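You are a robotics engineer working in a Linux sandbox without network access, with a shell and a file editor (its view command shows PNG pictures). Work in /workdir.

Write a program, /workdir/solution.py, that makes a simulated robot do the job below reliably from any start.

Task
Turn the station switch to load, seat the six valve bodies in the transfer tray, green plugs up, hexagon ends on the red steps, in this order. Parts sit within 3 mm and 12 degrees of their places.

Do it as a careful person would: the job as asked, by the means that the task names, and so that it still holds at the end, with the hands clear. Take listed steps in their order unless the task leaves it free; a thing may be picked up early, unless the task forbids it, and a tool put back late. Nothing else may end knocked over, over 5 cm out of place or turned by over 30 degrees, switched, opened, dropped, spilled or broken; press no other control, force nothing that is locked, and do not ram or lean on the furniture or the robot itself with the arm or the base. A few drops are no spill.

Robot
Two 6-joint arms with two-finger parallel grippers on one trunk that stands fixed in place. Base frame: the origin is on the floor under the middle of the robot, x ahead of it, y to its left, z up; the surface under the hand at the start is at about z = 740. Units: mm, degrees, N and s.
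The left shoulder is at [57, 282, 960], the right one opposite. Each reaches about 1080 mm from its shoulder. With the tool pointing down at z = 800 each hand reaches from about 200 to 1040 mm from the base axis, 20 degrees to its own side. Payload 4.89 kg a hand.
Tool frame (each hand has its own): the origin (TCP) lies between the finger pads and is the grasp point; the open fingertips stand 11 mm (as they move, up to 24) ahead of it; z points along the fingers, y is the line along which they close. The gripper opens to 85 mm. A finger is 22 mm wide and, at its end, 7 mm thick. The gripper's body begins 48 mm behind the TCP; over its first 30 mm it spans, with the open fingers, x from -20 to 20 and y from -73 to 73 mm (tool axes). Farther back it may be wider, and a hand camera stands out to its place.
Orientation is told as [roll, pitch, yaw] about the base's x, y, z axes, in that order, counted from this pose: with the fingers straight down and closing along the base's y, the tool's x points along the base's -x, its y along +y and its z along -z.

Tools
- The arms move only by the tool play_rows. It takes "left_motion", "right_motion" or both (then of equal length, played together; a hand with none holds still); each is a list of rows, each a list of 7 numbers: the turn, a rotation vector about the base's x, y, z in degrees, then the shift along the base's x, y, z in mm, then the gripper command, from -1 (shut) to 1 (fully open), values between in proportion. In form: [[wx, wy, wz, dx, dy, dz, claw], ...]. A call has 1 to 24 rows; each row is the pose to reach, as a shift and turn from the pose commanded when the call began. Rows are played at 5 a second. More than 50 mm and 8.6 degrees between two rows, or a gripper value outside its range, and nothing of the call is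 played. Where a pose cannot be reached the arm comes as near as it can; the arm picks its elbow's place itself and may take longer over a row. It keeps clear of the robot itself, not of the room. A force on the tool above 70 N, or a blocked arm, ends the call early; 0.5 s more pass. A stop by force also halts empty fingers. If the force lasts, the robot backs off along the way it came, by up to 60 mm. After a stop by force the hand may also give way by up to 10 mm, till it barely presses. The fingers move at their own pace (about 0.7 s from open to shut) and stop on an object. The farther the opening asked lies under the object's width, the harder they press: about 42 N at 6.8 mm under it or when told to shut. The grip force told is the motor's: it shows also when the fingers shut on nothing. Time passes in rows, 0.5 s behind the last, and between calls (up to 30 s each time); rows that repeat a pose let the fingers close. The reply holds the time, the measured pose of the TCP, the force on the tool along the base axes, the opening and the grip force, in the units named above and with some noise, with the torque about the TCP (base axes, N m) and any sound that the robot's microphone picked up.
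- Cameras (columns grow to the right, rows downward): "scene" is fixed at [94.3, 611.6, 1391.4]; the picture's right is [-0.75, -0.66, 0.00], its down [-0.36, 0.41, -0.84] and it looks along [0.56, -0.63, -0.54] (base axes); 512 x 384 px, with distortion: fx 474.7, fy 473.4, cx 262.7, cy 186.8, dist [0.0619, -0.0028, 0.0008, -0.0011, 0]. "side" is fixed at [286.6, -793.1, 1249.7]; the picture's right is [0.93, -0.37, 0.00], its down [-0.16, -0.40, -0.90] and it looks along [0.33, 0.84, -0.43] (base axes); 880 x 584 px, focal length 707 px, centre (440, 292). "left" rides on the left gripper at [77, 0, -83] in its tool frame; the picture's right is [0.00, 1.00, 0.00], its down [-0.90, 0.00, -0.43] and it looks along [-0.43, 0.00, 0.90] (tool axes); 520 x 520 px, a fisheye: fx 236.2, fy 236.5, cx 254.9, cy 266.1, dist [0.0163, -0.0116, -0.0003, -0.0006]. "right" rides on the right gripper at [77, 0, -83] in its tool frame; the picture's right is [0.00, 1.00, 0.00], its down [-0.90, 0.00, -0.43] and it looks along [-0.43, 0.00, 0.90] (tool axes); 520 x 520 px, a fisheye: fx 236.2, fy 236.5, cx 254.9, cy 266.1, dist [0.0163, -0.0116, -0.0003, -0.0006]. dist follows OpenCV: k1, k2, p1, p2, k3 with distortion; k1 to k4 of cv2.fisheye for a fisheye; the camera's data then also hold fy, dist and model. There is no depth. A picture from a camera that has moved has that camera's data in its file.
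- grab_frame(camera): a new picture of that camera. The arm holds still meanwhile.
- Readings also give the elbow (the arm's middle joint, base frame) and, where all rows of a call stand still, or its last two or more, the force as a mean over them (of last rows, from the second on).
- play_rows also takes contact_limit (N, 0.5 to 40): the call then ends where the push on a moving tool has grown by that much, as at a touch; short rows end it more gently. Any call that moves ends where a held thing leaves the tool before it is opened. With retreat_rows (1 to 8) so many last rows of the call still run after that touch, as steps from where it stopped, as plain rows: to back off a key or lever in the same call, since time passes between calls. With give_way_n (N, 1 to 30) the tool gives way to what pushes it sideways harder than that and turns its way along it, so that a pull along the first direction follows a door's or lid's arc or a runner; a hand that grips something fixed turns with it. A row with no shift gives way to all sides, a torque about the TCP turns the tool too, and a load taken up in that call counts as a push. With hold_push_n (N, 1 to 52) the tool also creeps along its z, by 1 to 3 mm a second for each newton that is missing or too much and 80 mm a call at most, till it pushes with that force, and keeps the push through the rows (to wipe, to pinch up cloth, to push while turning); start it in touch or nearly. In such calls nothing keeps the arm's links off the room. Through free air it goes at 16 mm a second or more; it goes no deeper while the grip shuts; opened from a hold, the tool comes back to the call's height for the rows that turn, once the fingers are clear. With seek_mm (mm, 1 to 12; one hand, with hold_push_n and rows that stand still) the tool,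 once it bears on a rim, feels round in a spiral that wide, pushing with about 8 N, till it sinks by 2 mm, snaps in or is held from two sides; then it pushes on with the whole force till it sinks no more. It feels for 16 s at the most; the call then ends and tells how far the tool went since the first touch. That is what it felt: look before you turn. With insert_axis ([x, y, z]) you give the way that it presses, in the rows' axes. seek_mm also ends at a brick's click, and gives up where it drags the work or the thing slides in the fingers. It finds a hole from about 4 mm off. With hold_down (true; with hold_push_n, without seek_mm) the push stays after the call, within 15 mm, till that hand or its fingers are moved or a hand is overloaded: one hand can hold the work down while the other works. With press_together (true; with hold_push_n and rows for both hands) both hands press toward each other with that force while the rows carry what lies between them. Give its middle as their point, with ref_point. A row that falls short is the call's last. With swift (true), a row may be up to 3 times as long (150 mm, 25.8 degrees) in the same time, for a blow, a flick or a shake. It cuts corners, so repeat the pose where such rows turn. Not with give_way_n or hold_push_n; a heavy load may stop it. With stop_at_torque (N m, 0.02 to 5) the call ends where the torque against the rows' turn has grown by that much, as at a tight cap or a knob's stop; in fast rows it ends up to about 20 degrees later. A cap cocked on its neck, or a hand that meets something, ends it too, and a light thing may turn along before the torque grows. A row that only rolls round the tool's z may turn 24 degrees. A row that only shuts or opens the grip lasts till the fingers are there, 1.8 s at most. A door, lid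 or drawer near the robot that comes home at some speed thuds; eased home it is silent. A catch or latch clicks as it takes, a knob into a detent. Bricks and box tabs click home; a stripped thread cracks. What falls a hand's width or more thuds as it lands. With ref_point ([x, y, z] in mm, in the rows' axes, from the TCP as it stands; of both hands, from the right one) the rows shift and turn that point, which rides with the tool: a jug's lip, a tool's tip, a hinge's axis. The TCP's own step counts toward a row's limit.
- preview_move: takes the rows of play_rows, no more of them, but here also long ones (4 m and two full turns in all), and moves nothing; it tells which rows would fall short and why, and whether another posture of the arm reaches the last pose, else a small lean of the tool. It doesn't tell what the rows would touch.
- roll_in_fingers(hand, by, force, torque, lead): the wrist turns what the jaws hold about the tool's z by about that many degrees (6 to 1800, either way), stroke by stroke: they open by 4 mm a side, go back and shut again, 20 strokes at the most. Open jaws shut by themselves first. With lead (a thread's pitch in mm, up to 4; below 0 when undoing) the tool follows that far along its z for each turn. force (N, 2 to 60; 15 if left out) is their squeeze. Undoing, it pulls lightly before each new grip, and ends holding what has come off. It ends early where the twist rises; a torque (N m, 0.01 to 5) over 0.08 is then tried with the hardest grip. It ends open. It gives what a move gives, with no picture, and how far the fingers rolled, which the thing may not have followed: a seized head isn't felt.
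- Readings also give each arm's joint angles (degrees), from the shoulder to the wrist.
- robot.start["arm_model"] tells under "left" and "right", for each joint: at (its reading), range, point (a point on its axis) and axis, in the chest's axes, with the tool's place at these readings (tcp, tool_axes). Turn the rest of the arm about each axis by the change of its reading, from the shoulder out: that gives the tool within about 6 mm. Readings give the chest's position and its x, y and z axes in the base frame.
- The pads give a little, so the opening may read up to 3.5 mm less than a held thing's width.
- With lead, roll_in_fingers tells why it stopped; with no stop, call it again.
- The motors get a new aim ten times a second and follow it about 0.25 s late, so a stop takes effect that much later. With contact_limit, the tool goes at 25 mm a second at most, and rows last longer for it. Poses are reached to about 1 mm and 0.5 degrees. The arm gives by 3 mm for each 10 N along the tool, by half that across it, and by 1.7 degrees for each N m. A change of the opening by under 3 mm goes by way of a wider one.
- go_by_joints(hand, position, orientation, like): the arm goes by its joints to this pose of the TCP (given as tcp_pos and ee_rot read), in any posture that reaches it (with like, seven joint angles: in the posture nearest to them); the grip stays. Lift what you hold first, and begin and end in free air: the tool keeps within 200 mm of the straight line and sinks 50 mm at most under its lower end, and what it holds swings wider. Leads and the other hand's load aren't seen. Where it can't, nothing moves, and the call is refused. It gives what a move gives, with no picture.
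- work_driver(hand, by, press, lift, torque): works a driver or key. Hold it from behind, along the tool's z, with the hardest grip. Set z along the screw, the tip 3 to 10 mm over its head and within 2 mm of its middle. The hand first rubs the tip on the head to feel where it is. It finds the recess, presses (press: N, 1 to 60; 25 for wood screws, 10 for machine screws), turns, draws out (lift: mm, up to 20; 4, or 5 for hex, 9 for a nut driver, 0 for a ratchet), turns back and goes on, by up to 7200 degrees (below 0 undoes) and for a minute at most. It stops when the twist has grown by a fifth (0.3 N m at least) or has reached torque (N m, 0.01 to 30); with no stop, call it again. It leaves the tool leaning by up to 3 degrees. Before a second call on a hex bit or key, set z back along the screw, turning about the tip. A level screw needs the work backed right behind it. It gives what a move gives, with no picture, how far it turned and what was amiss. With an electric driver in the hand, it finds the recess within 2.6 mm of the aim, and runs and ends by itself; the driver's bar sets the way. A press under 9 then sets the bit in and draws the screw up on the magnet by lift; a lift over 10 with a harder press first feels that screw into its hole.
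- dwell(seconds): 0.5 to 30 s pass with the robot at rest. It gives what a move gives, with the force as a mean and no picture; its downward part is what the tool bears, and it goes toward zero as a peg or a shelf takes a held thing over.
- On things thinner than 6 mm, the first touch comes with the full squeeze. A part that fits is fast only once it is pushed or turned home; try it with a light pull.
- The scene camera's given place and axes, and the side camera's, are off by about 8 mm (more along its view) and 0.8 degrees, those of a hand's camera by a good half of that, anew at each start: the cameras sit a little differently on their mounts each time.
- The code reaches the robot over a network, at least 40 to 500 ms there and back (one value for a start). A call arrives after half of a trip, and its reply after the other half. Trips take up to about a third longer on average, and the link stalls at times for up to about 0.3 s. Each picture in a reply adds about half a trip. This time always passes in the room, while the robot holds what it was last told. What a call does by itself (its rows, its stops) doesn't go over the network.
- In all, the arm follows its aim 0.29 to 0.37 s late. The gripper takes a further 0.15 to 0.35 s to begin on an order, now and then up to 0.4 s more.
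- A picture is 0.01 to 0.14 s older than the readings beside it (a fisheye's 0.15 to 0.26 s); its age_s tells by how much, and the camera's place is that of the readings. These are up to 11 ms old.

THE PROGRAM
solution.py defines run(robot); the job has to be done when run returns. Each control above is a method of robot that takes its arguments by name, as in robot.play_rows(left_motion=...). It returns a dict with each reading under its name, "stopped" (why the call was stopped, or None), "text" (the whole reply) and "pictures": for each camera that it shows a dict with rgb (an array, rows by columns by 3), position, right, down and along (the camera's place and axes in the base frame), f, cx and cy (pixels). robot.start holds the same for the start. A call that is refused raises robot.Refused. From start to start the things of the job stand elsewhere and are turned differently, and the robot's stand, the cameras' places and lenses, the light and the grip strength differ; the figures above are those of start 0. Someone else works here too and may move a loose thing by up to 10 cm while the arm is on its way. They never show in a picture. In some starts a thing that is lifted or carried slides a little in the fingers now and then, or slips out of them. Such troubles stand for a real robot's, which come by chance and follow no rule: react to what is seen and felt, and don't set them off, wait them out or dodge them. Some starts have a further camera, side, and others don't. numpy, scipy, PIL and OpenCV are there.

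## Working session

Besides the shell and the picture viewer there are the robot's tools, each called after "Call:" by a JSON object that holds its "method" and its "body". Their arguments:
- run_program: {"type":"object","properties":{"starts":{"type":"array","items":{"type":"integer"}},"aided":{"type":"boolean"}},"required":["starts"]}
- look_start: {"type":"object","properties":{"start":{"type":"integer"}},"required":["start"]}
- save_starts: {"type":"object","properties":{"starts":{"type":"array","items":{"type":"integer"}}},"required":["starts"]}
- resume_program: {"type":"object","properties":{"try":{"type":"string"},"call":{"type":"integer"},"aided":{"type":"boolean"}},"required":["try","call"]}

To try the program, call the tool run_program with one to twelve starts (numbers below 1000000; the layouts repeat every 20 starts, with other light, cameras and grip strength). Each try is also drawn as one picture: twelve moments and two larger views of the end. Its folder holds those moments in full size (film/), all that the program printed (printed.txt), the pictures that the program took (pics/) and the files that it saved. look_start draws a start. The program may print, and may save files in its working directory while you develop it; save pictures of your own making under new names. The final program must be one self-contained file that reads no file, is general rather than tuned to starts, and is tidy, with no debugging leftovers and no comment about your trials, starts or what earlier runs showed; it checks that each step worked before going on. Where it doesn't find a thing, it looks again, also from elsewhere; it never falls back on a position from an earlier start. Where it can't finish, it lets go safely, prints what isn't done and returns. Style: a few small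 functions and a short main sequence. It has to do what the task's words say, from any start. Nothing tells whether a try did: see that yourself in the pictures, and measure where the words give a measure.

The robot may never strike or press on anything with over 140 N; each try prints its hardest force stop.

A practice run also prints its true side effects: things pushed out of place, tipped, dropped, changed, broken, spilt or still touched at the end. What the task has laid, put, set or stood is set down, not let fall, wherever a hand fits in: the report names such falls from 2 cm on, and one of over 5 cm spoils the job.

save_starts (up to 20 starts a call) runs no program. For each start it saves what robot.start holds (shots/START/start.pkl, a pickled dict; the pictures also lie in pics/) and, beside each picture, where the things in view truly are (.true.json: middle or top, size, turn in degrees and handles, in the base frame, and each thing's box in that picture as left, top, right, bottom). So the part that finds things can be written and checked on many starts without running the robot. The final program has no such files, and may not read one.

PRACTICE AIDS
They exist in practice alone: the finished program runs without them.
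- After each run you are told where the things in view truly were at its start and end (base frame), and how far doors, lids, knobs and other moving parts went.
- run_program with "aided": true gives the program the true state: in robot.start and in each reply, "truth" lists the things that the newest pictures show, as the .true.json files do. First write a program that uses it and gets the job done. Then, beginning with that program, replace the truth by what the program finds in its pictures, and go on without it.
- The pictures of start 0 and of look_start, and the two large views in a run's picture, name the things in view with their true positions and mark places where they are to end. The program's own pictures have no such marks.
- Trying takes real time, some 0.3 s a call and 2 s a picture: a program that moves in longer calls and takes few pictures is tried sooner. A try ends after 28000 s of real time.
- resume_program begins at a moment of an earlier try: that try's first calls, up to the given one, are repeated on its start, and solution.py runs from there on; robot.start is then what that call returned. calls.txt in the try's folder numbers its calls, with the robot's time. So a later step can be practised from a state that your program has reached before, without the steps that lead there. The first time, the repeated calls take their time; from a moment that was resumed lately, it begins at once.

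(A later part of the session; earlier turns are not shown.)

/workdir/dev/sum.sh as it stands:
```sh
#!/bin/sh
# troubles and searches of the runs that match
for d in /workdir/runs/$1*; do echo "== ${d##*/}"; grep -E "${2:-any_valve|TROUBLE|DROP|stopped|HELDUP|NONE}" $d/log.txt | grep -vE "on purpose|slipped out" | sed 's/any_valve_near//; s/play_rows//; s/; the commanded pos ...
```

```bash
cd /workdir && dev/sum.sh 025_start1042 "any_valve|TROUBLE|stopped|NONE|plan |press|check_grip" 170 | sed -n '1,200p' | awk '/SLIP/{f=1} f||/plan/' | head -70; dev/sum.sh 025_start1126 "any_valve|TROUBLE|stopped|NONE|plan |press|check_grip" 170 | head -40
```

```text
[c59 p15] plan right valve (701.1,2.7,761.0 y-2.5 t0.0) grasp w42 x9 cost-1 tilt0 -> (703.5,220.4,771.0 y-131.9 t0.0) 
[c68 p16]  4 (right hand): SLIP[711.0, 4.9, 860.4]
[c87 p22] at [831.1 -6.2] score 0.81 (836.3,-3.5,760.5 y-173.7 t109.0)
[c87 p22] plan right valve (836.3,-3.5,760.5 y-173.7 t109.0) grasp w54 x0 cost10 tilt47 -> (600.0,0.0,761.0 y60.0 t0.0) 
[c100 p24] check_grip fit [ 1.9 0. -2.7 0. -1.7 -0. ] 0.82 w53.5 change [0. 0. 0. 0. 0. 0.] like 0.60 
[c104 p25] check_grip fit [ 1.9 -0. -2.7 0. -1.7 -0. ] 0.83 w53.5 change [0. 0. 0. 0. 0. 0.] like 0.60 
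[c106 p25] press (600.0,0.0,760.2 y60.1 t0.2) w 53.5
[c115 p27] plan right valve (619.3,-282.4,761.0 y14.0 t0.0) grasp w42 x9 cost-1 tilt0 -> (703.7,220.3,771.0 y-131.9 t0.0) 
[c128 p29] check_grip fit [-0.1 0. 1.5 0. 0.3 0. ] 0.73 w41.9 change [0. 0. 0. 0. 0. 0.] like 0.63 
[c132 p30] check_grip fit [ 0.4 -0. 1.3 0. 0.6 0. ] 0.69 w41.9 change [0. 0. 0. 0. 0. 0.] like 0.57 
[c134 p30] press [-0.5 1. 0. -0.1 -0. 0.1] w 41.9
[c144 p32] plan right valve (778.5,-148.7,761.0 y-53.6 t0.0) grasp w42 x9 cost-1 tilt0 -> (647.2,270.9,771.0 y-131.8 t0.0) 
[c156 p34] check_grip fit [0.4 0. 3.4 0. 3.7 0. ] 0.76 w42.2 change [0. 0. 0. 0. 0. 0.] like 0.37 
[c160 p35] check_grip fit [0.2 0. 3.6 0. 3.9 0. ] 0.74 w42.2 change [0.2 0. 3.6 0. 3.9 0. ] like 0.74 
[c162 p35] press [-0.4 -0.5 -0. -0. 0.1 0. ] w 42.2
[c171 p37] plan left valve (680.4,-120.8,761.0 y-149.3 t0.0) grasp w42 x9 cost0 tilt0 -> (590.4,321.6,771.0 y-131.8 t0.0) 
[c186 p39] check_grip fit [-0.5 0. 0.8 0. -0. 0. ] 0.79 w41.7 change [0. 0. 0. 0. 0. 0.] like 0.74 
[c190 p40] check_grip fit [ 0.6 -0. 3.2 0. -2.8 -0. ] 0.72 w41.7 change [0. 0. 0. 0. 0. 0.] like 0.35 
[c192 p40] press [-1. 0.1 11.8 -0.2 0.4 -0.1] w 41.7
[c194 p41] check_grip fit [ 0.4 -0. 3.2 -0. -3.6 0. ] 0.70 w41.7 change [0. 0. 0. 0. 0. 0.] like 0.34 
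[c196 p41] press [-1.2 0.3 11.3 0.2 -0.2 -0.1] w 41.7
[c198 p42] check_grip fit [ 0.5 0. 3.1 -0. -3.6 0. ] 0.70 w41.7 change [0. 0. 0. 0. 0. 0.] like 0.35 
[c200 p42] press [ 2.2 -0.4 13.3 0.1 -0.3 0.4] w 41.7
[c202 p43] check_grip fit [ 0.4 0. 2.9 0. -3.9 -0. ] 0.72 w41.7 change [0. 0. 0. 0. 0. 0.] like 0.36 
[c204 p43] press [-2.3 -0.3 4.2 -0.1 0.4 -0.1] w 41.7
[c213 p45] plan right valve (873.4,-229.7,761.0 y138.9 t0.0) grasp w42 x9 cost-1 tilt0 -> (541.9,267.1,771.0 y48.1 t0.0) 
[c227 p47] check_grip fit [ 0.5 0. -0.1 0. -0.7 -0. ] 0.70 w42.5 change [0. 0. 0. 0. 0. 0.] like 0.70 
[c231 p48] check_grip fit [ 0.7 0. 0.2 0. -0.1 -0. ] 0.70 w42.5 change [0. 0. 0. 0. 0. 0.] like 0.62 
[c233 p48] press [-0.4 0.3 0. 0.1 -0. -0. ] w 42.5
[c242 p50] plan right valve (600.0,0.0,761.0 y60.0 t0.0) grasp w42 x9 cost-1 tilt0 -> (598.0,216.9,771.0 y48.1 t0.0) 
[c254 p52] check_grip fit [ 0.5 -0. -0.5 0. -1.2 -0. ] 0.73 w42.0 change [0. 0. 0. 0. 0. 0.] like 0.74 
[c258 p53] check_grip fit [ 0.7 0. -0.1 0. -0.7 -0. ] 0.71 w42.0 change [0. 0. 0. 0. 0. 0.] like 0.64 
[c260 p53] press [ 0.6 -0.3 10. 0. -0. 0.1] w 42.0
[c262 p54] check_grip fit [ 0.6 0. 0. -0. -0.8 0. ] 0.70 w42.0 change [0. 0. 0. 0. 0. 0.] like 0.63 
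[c264 p54] press [-0.5 0.1 -0. 0. -0. 0.1] w 42.0
[c273 p56] plan right valve (919.5,-85.0,761.0 y-73.4 t0.0) grasp w17 x5 cost8 tilt35 -> (654.4,166.1,771.0 y48.1 t0.0) 
[c285 p58] check_grip fit [0.2 0. 0.9 0. 0.8 0. ] 0.64 w17.6 change [0. 0. 0. 0. 0. 0.] like 0.58 
[c289 p59] check_grip fit [ 0.4 0. -0.1 -0. 6. -0. ] 0.61 w17.6 change [0. 0. 0. 0. 0. 0.] like 0.56 
[c291 p59] press [ 0.1 -0.4 10.8 0. -0.1 0.1] w 17.6
[c293 p60] check_grip fit [-0.5 -0. 1.2 -0. -1.9 -0. ] 0.67 w17.6 change [0. 0. 0. 0. 0. 0.] like 0.61 
[c295 p60] press [-1.8 -0.2 10.3 -0. -0.2 -0. ] w 17.6
[c297 p61] check_grip fit [-1. 0. 1.7 -0. -4.5 -0. ] 0.65 w17.6 change [0. 0. 0. 0. 0. 0.] like 0.55 
[c299 p61] press [ 1. 0.5 10.7 0.1 0.1 -0.1] w 17.6
[c301 p62] check_grip fit [-1.8 -0. 2.6 0. -4.5 0. ] 0.64 w17.6 change [0. 0. 0. 0. 0. 0.] like 0.48 
[c303 p62] press [-2.3 -0.2 9.6 0.1 0.1 0. ] w 17.2
[c305 p63] check_grip fit [-2.6 -0. 3.2 0. -6.8 0. ] 0.62 w17.2 change [0. 0. 0. 0. 0. 0.] like 0.43 
[c307 p63] press [ 2.5 -0.3 10. -0. -0.2 -0. ] w 17.2
[c307 p63] set_down TROUBLE the valve does not come to rest at its place
[c311 p64] check_grip fit [-0.3 0. 0.5 -0. -7. -0. ] 0.52 w17.2 change [0. 0. 0. 0. 0. 0.] like 0.41 
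[c315 p65] check_grip fit [-2.7 0. 2.9 -0. -8.3 0. ] 0.60 w17.2 change [0. 0. 0. 0. 0. 0.] like 0.45 
[c317 p65] press [-1.5 -0.5 9.2 -0. -0.2 -0. ] w 17.2
[c319 p66] check_grip fit [-3.2 0. 3.8 0. -8.1 0. ] 0.61 w17.2 change [0. 0. 0. 0. 0. 0.] like 0.40 
[c321 p66] press [-1.7 0.6 9.2 0.1 0.2 -0. ] w 17.2
[c323 p67] check_grip fit [-3.5 -0. 3.8 -0. -9.4 -0. ] 0.62 w17.2 change [0. 0. 0. 0. 0. 0.] like 0.39 
[c325 p67] press [ 1.4 0.7 9.2 0.2 0.2 -0. ] w 17.2
[c327 p68] check_grip fit [ -3.7 0. 3.9 0. -10.2 -0. ] 0.59 w17.2 change [0. 0. 0. 0. 0. 0.] like 0.38 
[c329 p68] press [-2.2 0.3 8.3 -0.6 -0.2 -0.1] w 17.2
[c331 p69] check_grip fit [ -4.5 0. 4.6 0. -11.4 0. ] 0.58 w17.2 change [0. 0. 0. 0. 0. 0.] like 0.29 
[c333 p69] press [ 2.3 -0.7 9. 0.1 -0.1 0. ] w 17.2
[c333 p69] set_down TROUBLE the valve does not come to rest at its place
[c337 p70] check_grip fit [ -0.1 -0. 9.2 0. -12.6 -0. ] 0.66 w16.6 change [ -0.1 -0. 9.2 0. -12.6 -0. ] like 0.66 
[c341 p71] check_grip fit [-0.2 -0. 0.2 -0. -0.2 0. ] 0.67 w16.6 change [0. 0. 0. 0. 0. 0.] like 0.67 
[c343 p71] press (639.7,-38.5,761.3 y-0.0 t0.3) w 16.6
[c345 p72] check_grip fit [-0.3 -0. 0.3 -0. -0.3 -0. ] 0.67 w16.6 change [0. 0. 0. 0. 0. 0.] like 0.67 
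[c347 p72] press (639.7,-39.9,761.7 y-0.0 t0.3) w 16.6
[c356 p74] plan right valve (640.0,-40.0,761.0 y0.0 t0.0) grasp w42 x9 cost-1 tilt0 -> (654.4,166.1,771.0 y48.1 t0.0) 
[c368 p76] check_grip fit [ 0.4 0. 0.4 -0. -0.6 0. ] 0.64 w42.0 change [0. 0. 0. 0. 0. 0.] like 0.62 
[c372 p77] check_grip fit [ 0.6 0. 0.4 -0. -0.3 0. ] 0.67 w42.0 change [0. 0. 0. 0. 0. 0.] like 0.58 
[c374 p77] press [-0.2 -0.7 10.2 -0.2 0.2 0.1] w 42.0
[c376 p78] check_grip fit [ 0.4 -0. 0.9 0. -0.1 0. ] 0.64 w42.0 change [0. 0. 0. 0. 0. 0.] like 0.56 
== 025_start1126
[c56 p14] plan right valve (833.0,-145.1,761.0 y-83.5 t0.0) grasp w42 x9 cost-1 tilt0 -> (782.3,102.0,771.0 y-101.6 t0.0) 
[c68 p16] check_grip fit [-0.1 -0. 3.6 0. -4. 0. ] 0.87 w41.7 change [-0.1 -0. 3.6 0. -4. 0. ] like 0.87 
[c72 p17] check_grip fit [ 0.9 0. -0.8 -0. 0.3 -0. ] 0.81 w41.7 change [0. 0. 0. 0. 0. 0.] like 0.76 
[c74 p17] press [-0.4 0.3 -0.7 -0. -0.2 -0. ] w 41.7
[c83 p19] plan right valve (539.0,-393.8,761.0 y-166.6 t0.0) grasp w42 x9 cost-1 tilt0 -> (708.1,117.0,771.0 y-101.6 t0.0) 
[c96 p21] check_grip fit [ 0.2 -0. 3.2 -0. -4.8 -0. ] 0.89 w42.3 change [0. 0. 0. 0. 0. 0.] like 0.36 
[c100 p22] check_grip fit [ 1.1 0. 2.2 0. -4.7 0. ] 0.81 w42.3 change [0. 0. 0. 0. 0. 0.] like 0.31 
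[c102 p22] press [-0.7 -0.2 11.1 0. 0.3 -0. ] w 42.3
[c104 p23] check_grip fit [ 0.9 -0. 2.6 0. -4.6 0. ] 0.86 w42.3 change [0. 0. 0. 0. 0. 0.] like 0.32 
[c106 p23] press [-1.6 -0.2 10.5 -0. -0.3 -0. ] w 42.3
[c108 p24] check_grip fit [ 0.9 0. 2.8 -0. -4.6 -0. ] 0.86 w42.3 change [0. 0. 0. 0. 0. 0.] like 0.33 
[c110 p24] press [ 2.2 -0.6 12.7 -0.1 -0.1 -0. ] w 42.3
[c112 p25] check_grip fit [ 0.8 0. 2.7 0. -4.7 -0. ] 0.83 w42.3 change [0. 0. 0. 0. 0. 0.] like 0.34 
[c114 p25] press [-2.2 0.3 4.5 -0. -0. -0. ] w 42.3
[c116 p26] check_grip fit [ 0.1 0. 3.4 0. -5.1 0. ] 0.79 w42.3 change [ 0.1 0. 3.4 0. -5.1 0. ] like 0.79 
[c118 p26] press [ 1.2 -0.8 10.6 0.2 0.2 0.1] w 42.3
[c118 p26] set_down TROUBLE the valve does not come to rest at its place
[c122 p27] check_grip fit [ 0.2 -0. -0.3 0. 0.2 0. ] 0.88 w42.3 change [0. 0. 0. 0. 0. 0.] like 0.87 
[c126 p28] check_grip fit [ 0.8 0. -0.7 0. 0.5 0. ] 0.84 w42.3 change [0. 0. 0. 0. 0. 0.] like 0.77 
[c128 p28] press [ 0.2 0.4 -0.5 0.2 -0.1 -0. ] w 42.3
[c137 p30] plan left valve (652.0,-198.7,761.0 y158.7 t0.0) grasp w42 x9 cost0 tilt0 -> (856.8,86.9,771.0 y-101.5 t0.0) 
[c151 p32] check_grip fit [-0.2 0. 0.7 0. -0.5 0. ] 0.65 w41.7 change [0. 0. 0. 0. 0. 0.] like 0.62 
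[c155 p33] check_grip fit [ 0.5 -0. 0.4 0. -0.1 -0. ] 0.69 w41.7 change [0. 0. 0. 0. 0. 0.] like 0.62 
[c157 p33] press [-0.8 0. 0. -0.1 0.1 -0.1] w 41.7
[c166 p35] plan right valve (866.8,-261.7,761.0 y-76.4 t0.0) grasp w42 x9 cost-1 tilt0 -> (693.6,44.5,771.0 y78.8 t0.0) 
[c176 p36]  4 (right hand): SLIP[869.3, -269.3, 860.1]
[c195 p42] at [ 915.6 -276.2] score 0.80 (918.0,-268.0,760.2 y-88.6 t110.4)
[c195 p42] plan right valve (918.0,-268.0,760.2 y-88.6 t110.4) grasp w54 x0 cost7 tilt30 -> (640.0,-120.0,761.0 y0.0 t112.0) 
[c207 p44] check_grip fit [ 0.4 0. -0.8 0. -3.5 0. ] 0.87 w53.6 change [0. 0. 0. 0. 0. 0.] like 0.82 
[c211 p45] check_grip fit [ 0.2 -0. -0.7 0. -2.7 0. ] 0.86 w53.6 change [0. 0. 0. 0. 0. 0.] like 0.79 
[c213 p45] press (640.4,-120.1,761.3 y0.0 t111.7) w 53.6
[c231 p50] at [ 640. -120.] score 0.83 (640.5,-120.8,760.1 y-0.1 t109.7)
[c231 p50] plan right valve (640.5,-120.8,760.1 y-0.1 t109.7) grasp w54 x0 cost9 tilt60 -> (640.0,-120.0,761.0 y0.0 t0.0) 
[c241 p51]  21 (right hand): SLIP['heard: thud'] [640.0, -91.1, 920.2]
[c260 p57] at [ 696.4 -216.3] score 0.80 (703.5,-216.2,760.6 y-176.9 t109.6)
[c260 p57] plan right valve (703.5,-216.2,760.6 y-176.9 t109.6) grasp w43 x-17 cost12 tilt10 -> (640.0,-120.0,761.0 y0.0 t112.0) 
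[c269 p58]  4 (right hand): SLIP[720.4, -212.9, 860.9]
[c288 p64] at [ 701.2 -208.7] score 0.79 (712.3,-205.1,760.9 y-169.5 t107.2)
[c288 p64] plan right valve (712.3,-205.1,760.9 y-169.5 t107.2) grasp w54 x0 cost6 tilt53 -> (640.0,-120.0,761.0 y0.0 t112.0) 
```

```bash
cd /workdir && ls && cat mk.sh && cat src/d_job.py
```

```text
dev
m.png
m2.png
m_scene0.png
m_scene1.png
m_side0.png
m_side1.png
mk.sh
pics
runs
shots
solution.py
src
start0
summ.py
z1.png
z2.png
#!/bin/sh
cd /workdir; if [ "$1" = final ]; then cat src/*.py > solution.py; else cat src/*.py dev/log.py > solution.py; fi; python3 -c "import solution" && wc -l solution.py
# ---------------------------------------------------------------- finding things

def find_tray(view, least=2.5):
    tray = locate(view, TRAY, range(0, 180, 4), least)
    return None if tray is None else refit(STEPS, [view], tray, NEARLY)


def find_box(view):
    return locate(view, BOX, range(-30, 31, 3), 1.45)


def find_board(view):
    return locate(view, BOARD, range(-30, 31, 3), 5.5)


def find_station(bench, hand):
    """Find the tray, the switch box and the instruction board; returns the pictures."""
    views = []
    for view in bench.overviews(hand):
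        views.append(view)
        sightings = find_tray(view, 3.5), find_box(view), find_board(view)
        known = [old if new is None else new for old, new in zip((bench.tray, bench.box, bench.board), sightings)]
        bench.tray, bench.box, bench.board = known
        if all(pose is not None for pose in known):
            return views
    raise Trouble("the tray, the switch box or the instruction board was not found")


def tray_view(bench, hand, bearing=0, aside=0):
    """A close picture of the tray, which is searched for if it is gone from its place."""
    for _ in range(3):
        view = bench.look_at(hand, bench.tray, bearing, aside)
        tray = find_tray(view)
        if tray is None:
            tray = next((tray for tray in map(find_tray, bench.overviews(hand)) if tray is not None), bench.tray)
        elif apart(tray, bench.tray) < 30:
            bench.tray = min(tray, tray @ turn(z=180), key=lambda pose: norm(step_between(bench.tray, pose)))
            return view
        bench.tray = tray
    raise Trouble("the tray was not found")


def calibrate(bench, hand):
    """Find how the camera really sits on the hand: so that the tray stands in one place in four pictures."""
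    def misses(step):
        hand.mount = given @ nudged(np.eye(4), step[6:])
        return [match(nudged(bench.tray, step[:6])) for match in matchers]

    given, matchers = hand.mount, []
    for bearing, aside in ((100, 0), (0, 70), (0, -70), (-100, 0)):
        view = tray_view(bench, hand, bearing, aside)
        matchers.append(matcher(STEPS, [view], bench.tray, 2))
    best = solve(lambda step: np.concatenate(misses(step)), np.r_[ON_TABLE, ON_MOUNT], 15)
    if not all(np.median(abs(miss)) < 0.6 for miss in misses(best)):
        hand.mount = given
        raise Trouble("the pictures of the tray do not agree")
    bench.tray = nudged(bench.tray, best[:6])


def seen_again(view, valve):
    """The valve's pose as far as this picture tells more about it, or None if it no longer lies so."""
    if not view.commands(valve):
        return valve
    if view.range_to(valve) > 240:
        return valve if view.shows("brass", placed(valve, 0.5 * BARREL)).mean() > 0.5 else None
    score, pose = fit_valve([view], valve)
    if upright(pose) and not shows_plug(view, pose):
        return None
    return pose if score > CLEARLY or (score > PASSABLY and alike(pose, valve, 4, 6)) else None


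def take_stock(bench, view):
    """Bring the lists of valves up to date with a picture; an unclear valve stays so until it is inspected."""
    if (board := find_board(view)) is not None and apart(board, bench.board) > 25:
        bench.board = board
    bench.loose = [pose for valve in bench.loose if (pose := seen_again(view, valve)) is not None]
    doubted, bench.unclear = bench.unclear, [place for place in bench.unclear if not view.commands(place)]
    blanked = view.covered(bench.board, BOARD_PRINT, 2) | view.covered(bench.box, [LOAD_LAMP], 6)
    blanked |= view.covered_by_valves(bench.seated + bench.loose, 2)
    if view.hand.load is not None:
        blanked |= view.covered_by_valves([view.tool @ view.hand.load], 25)
    for score, pose in find_valves(view, blanked):
        if all(apart(pose, other) > 25 for other in bench.valves):
            plain = score > CLEARLY and not bench.over_tray(pose) and all(apart(pose, place) > 35 for place in doubted)
            (bench.loose if plain else bench.unclear).append(pose)


def inspect(bench, hand, place):
    """Look at an unclear valve from both sides and from above, to see how it lies."""
    try:
        views = [bench.look_at(hand, place, bearing, aside) for bearing, aside in ((0, 80), (70, 0), (0, -80))]
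    finally:
        bench.unclear = [other for other in bench.unclear if other is not place]
    score, pose = any_valve_near(views, place, bench.seated + bench.loose)
    if score > PASSABLY and all(norm(pose[:3, 3] - other[:3, 3]) > 30 for other in bench.seated + bench.loose):
        bench.enter(pose)


def check_tray(bench, hand):
    """See which valves sit properly in the tray."""
    views = [tray_view(bench, hand, 0, aside) for aside in (-70, 70)]
    bench.tray = refit(TRAY, views, bench.tray, ON_TABLE)
    bench.seated, bench.loose = [], [valve for valve in bench.loose if not bench.over_tray(valve)]
    plugged = [seat for seat in bench.seats if all(shows_plug(view, seat) for view in views)]
    least = WELL if len(plugged) == len(SEATS) else PASSABLY  # a stray valve may hide part of a seated one
    for seat in plugged:
        score, pose = fit_valve(views, seat, ANYHOW)
        if score > least and alike(pose, seat, 6, 15):
            bench.enter(pose)
    for view in views:
        take_stock(bench, view)


def survey(bench, hand):
    """Check the tray, then look over the table until it is known how each valve lies."""
    check_tray(bench, hand)
    overviews = itertools.chain(*map(bench.overviews, bench.hands))
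    while len(bench.seated) < len(SEATS):
        if bench.unclear:
            inspect(bench, bench.left if bench.unclear[0][1, 3] > 200 else bench.right, bench.unclear[0])
        elif len(bench.valves) < len(SEATS) and (view := next(overviews, None)):
            take_stock(bench, view)
        else:
            break


# ---------------------------------------------------------------- planning

Move = namedtuple("Move", "cost hand valve grasp target")

ABOVE = shift(z=85)
ROOMY, TIGHT = 3, -7  # the least room around a grasp: as a rule, and where nothing else is left


def grasps_at(frame, width, effort, leans):
    """Grasps that shut along the frame's y, both ways round; a lean is a pitch and how deep the fingertips go."""
    for (pitch, depth), flip in itertools.product(leans, (0, 180)):
        pose = frame @ turn(y=pitch) @ turn(z=flip) @ DOWN @ shift(z=depth - fingertip(width))
        yield Grasp(effort + (90 - abs(90 - abs(pitch))) / 12 - depth / 8, width, pose)


def both_ways(*leans):
    return sorted({(sign * pitch, depth) for pitch, depth in leans for sign in (1, -1)})


def all_grasps():
    """By the barrel, by the end faces, by the stem, and at any roll by the hexagon or the round end."""
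    yield from grasps_at(shift(x=9), 42, 0, both_ways((0, 7.5), (14, 5), (28, 2.8), (20, 9), (33, 9), (45, 9), (90, 9)))
    for pitch in (0, 18, 35, 46, 50, 62, 76, 90, 112, 126, 140, 160):
        yield from grasps_at(turn(z=90), 54, 4, both_ways((pitch, 7)))
    for spin in range(0, 180, 45):
        yield from grasps_at(shift(6.1, 0, 33) @ turn(z=spin), 17, 6, both_ways((0, 9.5), (35, 5)))
    for roll in range(0, 180, 30):
        hexagon, mouth, width = shift(x=-17) @ turn(x=roll), shift(x=26) @ turn(x=roll), 38 if roll % 60 else 43
        yield from grasps_at(hexagon, width, 10, [(0, 7), (-25, 4), (-45, 4), (-90, 6), (-135, 4), (-155, 4), (180, 7)])
        yield from grasps_at(mouth, 42, 12, [(0, 7), (25, 6), (45, 5), (90, 9), (135, 5), (155, 6), (180, 7)])


GRASPS = list(all_grasps())


def working_room(hand, valve, grasp, obstacles):
    """The gap around a hand that comes down to a valve at this pose and opens or shuts."""
    tool = valve @ grasp.pose
    if tool[2, 2] > -0.4 or abs(tool[2, 1]) > 0.4:
        return -np.inf
    parts = fingers(grasp.width) + fingers(opened(grasp.width))
    room = hand.room(tool, parts, obstacles)
    return room if room < TIGHT or hand.room(ABOVE @ tool, parts, obstacles) > 8 else -np.inf


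def resting_places(spots, attitudes):
    return [spot @ turn(z=yaw) @ attitude for attitude in attitudes for spot in spots for yaw in range(0, 360, 30)]


def nearest_rests(valve):
    """The two ways of lying on the table that differ least from how this valve lies."""
    return sorted([UPRIGHT] + TOPPLED, key=lambda attitude: -attitude[2, :3] @ valve[2, :3])[:2]


def easiest_move(bench, valve, stops, margin):
    """The first move of this valve on a way to a seat with so many stops on the table, or None.

    The last stop stands it upright; the one before only gets it out into the open.
    """
    obstacles, seats, spots = bench.obstacles(valve), bench.open_seats(valve), bench.free_spots(valve)
    dead_ends = set()

    def search(start, stops, margin):
        places = (seats, resting_places(spots, [UPRIGHT]), resting_places(spots[:2], nearest_rests(start)))[stops]
        picks = []
        for hand, grasp in itertools.product(bench.hands, GRASPS):
            room = working_room(hand, start, grasp, obstacles)
            if room > margin and (missed := sum(alike(start @ grasp.pose, miss, 12, 12) for miss in bench.misses)) < 3:
                picks.append((grasp.effort + max(10 - room, 0) / 2 + (hand is bench.left) + 3 * missed, hand, grasp))
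        for (cost, hand, grasp), place in itertools.product(sorted(picks, key=lambda pick: pick[0]), places):
            if place.tobytes() not in dead_ends and working_room(hand, place, grasp, obstacles) > ROOMY:
                if not stops or search(place, stops - 1, ROOMY):
                    return Move(cost, hand, start, grasp, place)
                dead_ends.add(place.tobytes())
        return None

    return search(valve, stops, margin)


def plan(bench):
    """The best next move, or None. Fallen valves come first; grasps with no room to spare come last."""
    fallen = [valve for valve in bench.loose if bench.over_tray(valve) or not upright(valve)]
    for margin, valves, stops in itertools.product((ROOMY, TIGHT), (fallen, bench.loose), range(3)):
        if moves := [move for valve in valves if (move := easiest_move(bench, valve, stops, margin))]:
            return min(moves, key=lambda move: move.cost)
    return None


# ---------------------------------------------------------------- the job

def box_view(bench, hand):
    hand.grip(85)
    bench.travel(hand, bench.box @ FACE @ shift(x=-50, z=-130))
    return hand.look()


def measure_box(bench, hand):
    """Measure the switch box from close by; it is searched for if it is not where it seemed to be."""
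    sightings = (box for box in map(find_box, bench.overviews(hand)) if box is not None)
    while (box := find_box(box_view(bench, hand))) is None:
        bench.box = next(sightings, None)
        if bench.box is None:
            raise Trouble("the switch box was not found")
    bench.box = box


def turn_switch(bench, hand):
    """Turn the knob, and see that the LOAD lamp is lit and the RUN lamp is dark."""
    knob = bench.box @ FACE @ shift(z=-35) @ turn(z=RUN_ANGLE)
    hand.grip(55)
    bench.travel(hand, knob @ shift(z=-90))
    hand.settle(knob @ shift(z=-40))
    if not hand.feel(knob):
        hand.grip(4)
        if hand.opening > 6:
            angles = np.linspace(5, LOAD_ANGLE - RUN_ANGLE, 16)
            hand.play([step_between(hand.pose, hand.pose @ turn(z=angle)) for angle in angles])
        hand.grip(55)
    hand.slide(knob @ shift(z=-90))
    view = box_view(bench, hand)
    if stands_out(view, "bright", RUN_LAMP, bench.box) or not stands_out(view, "bright", LOAD_LAMP, bench.box):
        raise Trouble("the switch is not at LOAD")


def pick_up(bench, hand, expected, grasp):
    """Look again from just above, come down by feel, grip, check the width, and lift."""
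    room = working_room(hand, expected, grasp, bench.obstacles(expected))
    bench.misses.append(expected @ grasp.pose)
    hand.grip(opened(grasp.width))
    bench.travel(hand, ABOVE @ expected @ grasp.pose)
    take_stock(bench, hand.look())
    valve = next((valve for valve in bench.loose if alike(valve, expected, 15, 20)), None)
    if valve is None or working_room(hand, valve, grasp, bench.obstacles(valve)) < min(room, ROOMY) - 2:
        raise Trouble("things do not lie as they did")
    tool = valve @ grasp.pose
    hand.settle(shift(z=70) @ tool)
    if hand.feel(shift(z=8) @ tool) or hand.feel(tool, 3):
        raise Trouble("something is in the way of the fingers")
    hand.grip(0)
    bench.loose = [other for other in bench.loose if other is not valve]
    if abs(hand.opening - grasp.width) > 3:
        hand.grip(opened(grasp.width))
        raise Trouble("the fingers did not close on the valve as they should")
    along_pads = step_between(inv(grasp.pose), inv(hand.pose) @ valve) * [1, 0, 1, 0, 1, 0]
    hand.load, hand.held_width = nudged(inv(grasp.pose), along_pads), grasp.width
    bench.misses.pop()
    hand.slide(ABOVE @ tool)


def check_grip(hand, view):
    """See whether the valve has slid in the fingers, and where to."""
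    def seen(x, z, pitch):
        return fit_valve([view], hand.pose @ shift(x, 0, z) @ turn(y=pitch) @ hand.load, IN_GRIP, hand.pose)

    valve = seen(0, 0, 0)
    if valve.score < 0.66:
        slid = best_of(itertools.starmap(seen, itertools.product((0, -9, 9, -18, 18), (0, 7), (0, -25, 25))))
        valve = slid if slid.score > valve.score + 0.05 else valve
    if valve.score > 0.64 and not alike(valve.pose, hand.pose @ hand.load, 3.5, 5):
        hand.load = inv(hand.pose) @ valve.pose


def find_seat(bench, view, seat):
    """Where this seat is in a new picture."""
    tray = find_tray(view, 1.5)
    if tray is not None:
        bench.tray = tray
        for place in bench.seats:
            if alike(place, seat, 15, 10):
                return place
    raise Trouble("the tray has moved")


def tool_at(bench, hand, target):
    """The tool's pose that puts the held valve at the target."""
    if working_room(hand, target, hand.grasp, bench.obstacles()) < 0:
        raise Trouble("the valve cannot be put where it was meant to go")
    return target @ inv(hand.load)


def lower_onto(bench, hand, target):
    """Lower the valve until it rests at the target; where it stops short, try a little to either end."""
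    for along in (0, -1.3, 1.3, -2.6, 2.6):
        check_grip(hand, hand.look())
        hand.settle(shift(z=17) @ tool_at(bench, hand, target @ shift(x=along)))
        hand.press()
        miss = step_between(target, hand.pose @ hand.load)
        if abs(miss[:2] @ target[:2, 1]) < 1.3 and abs(miss[2]) < 4.5:
            return
    raise Trouble("the valve does not come to rest at its place")


def set_down(bench, hand, target):
    """Carry the valve to a seat or a place on the table, lower it until it rests there, and let go."""
    over = ABOVE @ tool_at(bench, hand, target)
    before = shift(*(-45 * unit(over[:3, 0] * [1, 1, 0]))) @ over
    bench.travel(hand, before if hand.travel_room(before, bench.obstacles()) > 10 else over)
    view = hand.look()
    check_grip(hand, view)
    if bench.over_tray(target):
        target = find_seat(bench, view, target)
    else:
        take_stock(bench, view)
    tool = tool_at(bench, hand, target)
    hand.settle(ABOVE @ tool)
    if hand.feel(shift(z=22) @ tool):
        raise Trouble("something is in the way of the valve")
    lower_onto(bench, hand, target)
    hand.release()
    if upright(target):
        bench.enter(target)
    else:
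        bench.unclear.append(target)
    hand.slide(ABOVE @ hand.pose)


def deliver(bench, hand, target):
    """Set the held valve down; where that fails, try any open seat, and after that a free place on the table."""
    for attempt in range(3):
        try:
            return set_down(bench, hand, target)
        except Trouble as trouble:
            if hand.load is None:
                raise
            print("Trying again:", trouble)
            hand.back_off()
        obstacles = bench.obstacles()
        places = bench.open_seats() if attempt == 0 else []
        places += resting_places(bench.free_spots(), [UPRIGHT] + LEANING + nearest_rests(hand.pose @ hand.load))
        target = next((place for place in places if working_room(hand, place, hand.grasp, obstacles) > 1), target)
    raise Trouble("the valve could not be set down as planned")


def put_aside(bench, hand):
    """Lower the valve, however it is held, onto a free place on the table, to be looked at anew."""
    for over in resting_places(bench.free_spots(), [shift(z=150) @ DOWN]):
        if hand.travel_room(over, bench.obstacles()) > 10:
            bench.travel(hand, over)
            hand.feel(shift(z=-135) @ over)
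            hand.release()
            bench.unclear.append(shift(*over[:2, 3], TABLE) @ UPRIGHT)
            return hand.back_off()
    raise Trouble("there is no free place for the valve")


def free_hands(bench):
    for hand in bench.hands:
        hand.back_off()
        if hand.load is not None:
            put_aside(bench, hand)


def load_tray(bench):
    """Move one valve after another until a look at the tray shows all of them seated."""
    hand, fruitless = bench.right, 0
    for _ in range(50):
        try:
            free_hands(bench)
            survey(bench, hand)
            if len(bench.seated) == len(SEATS):
                return
            if move := plan(bench):
                hand = move.hand
                pick_up(bench, hand, move.valve, move.grasp)
                deliver(bench, hand, move.target)
            else:
                bench.loose, bench.misses, fruitless = [], [], fruitless + 1
        except Trouble as trouble:
            print("Looking again:", trouble)
        if fruitless == 3:
            raise Trouble("the other valves were not found or cannot be gripped")
    raise Trouble("too many attempts failed")


def persist(step, bench, hand):
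    """Give a step three tries."""
    for _ in range(2):
        try:
            return step(bench, hand)
        except Trouble as trouble:
            print("Trying again:", trouble)
            hand.back_off()
    return step(bench, hand)


def leave(bench):
    """Put down whatever is held, and move both hands out of the way."""
    with contextlib.suppress(Trouble):
        free_hands(bench)
    for hand in bench.hands:
        with contextlib.suppress(Trouble):
            bench.park(hand)


def run(robot):
    bench = Bench(robot)
    try:
        views = persist(find_station, bench, bench.left)
        persist(calibrate, bench, bench.left)
        bench.board = fit(BOARD, views, bench.board)
        persist(measure_box, bench, bench.left)
        persist(turn_switch, bench, bench.left)
        print("The switch is at LOAD.")
        persist(calibrate, bench, bench.right)
        load_tray(bench)
        print("All six valves are seated.")
    except Trouble as trouble:
        print(f"Not done: {trouble}; {len(SEATS) - len(bench.seated)} of the valves are not seated.")
    leave(bench)
```

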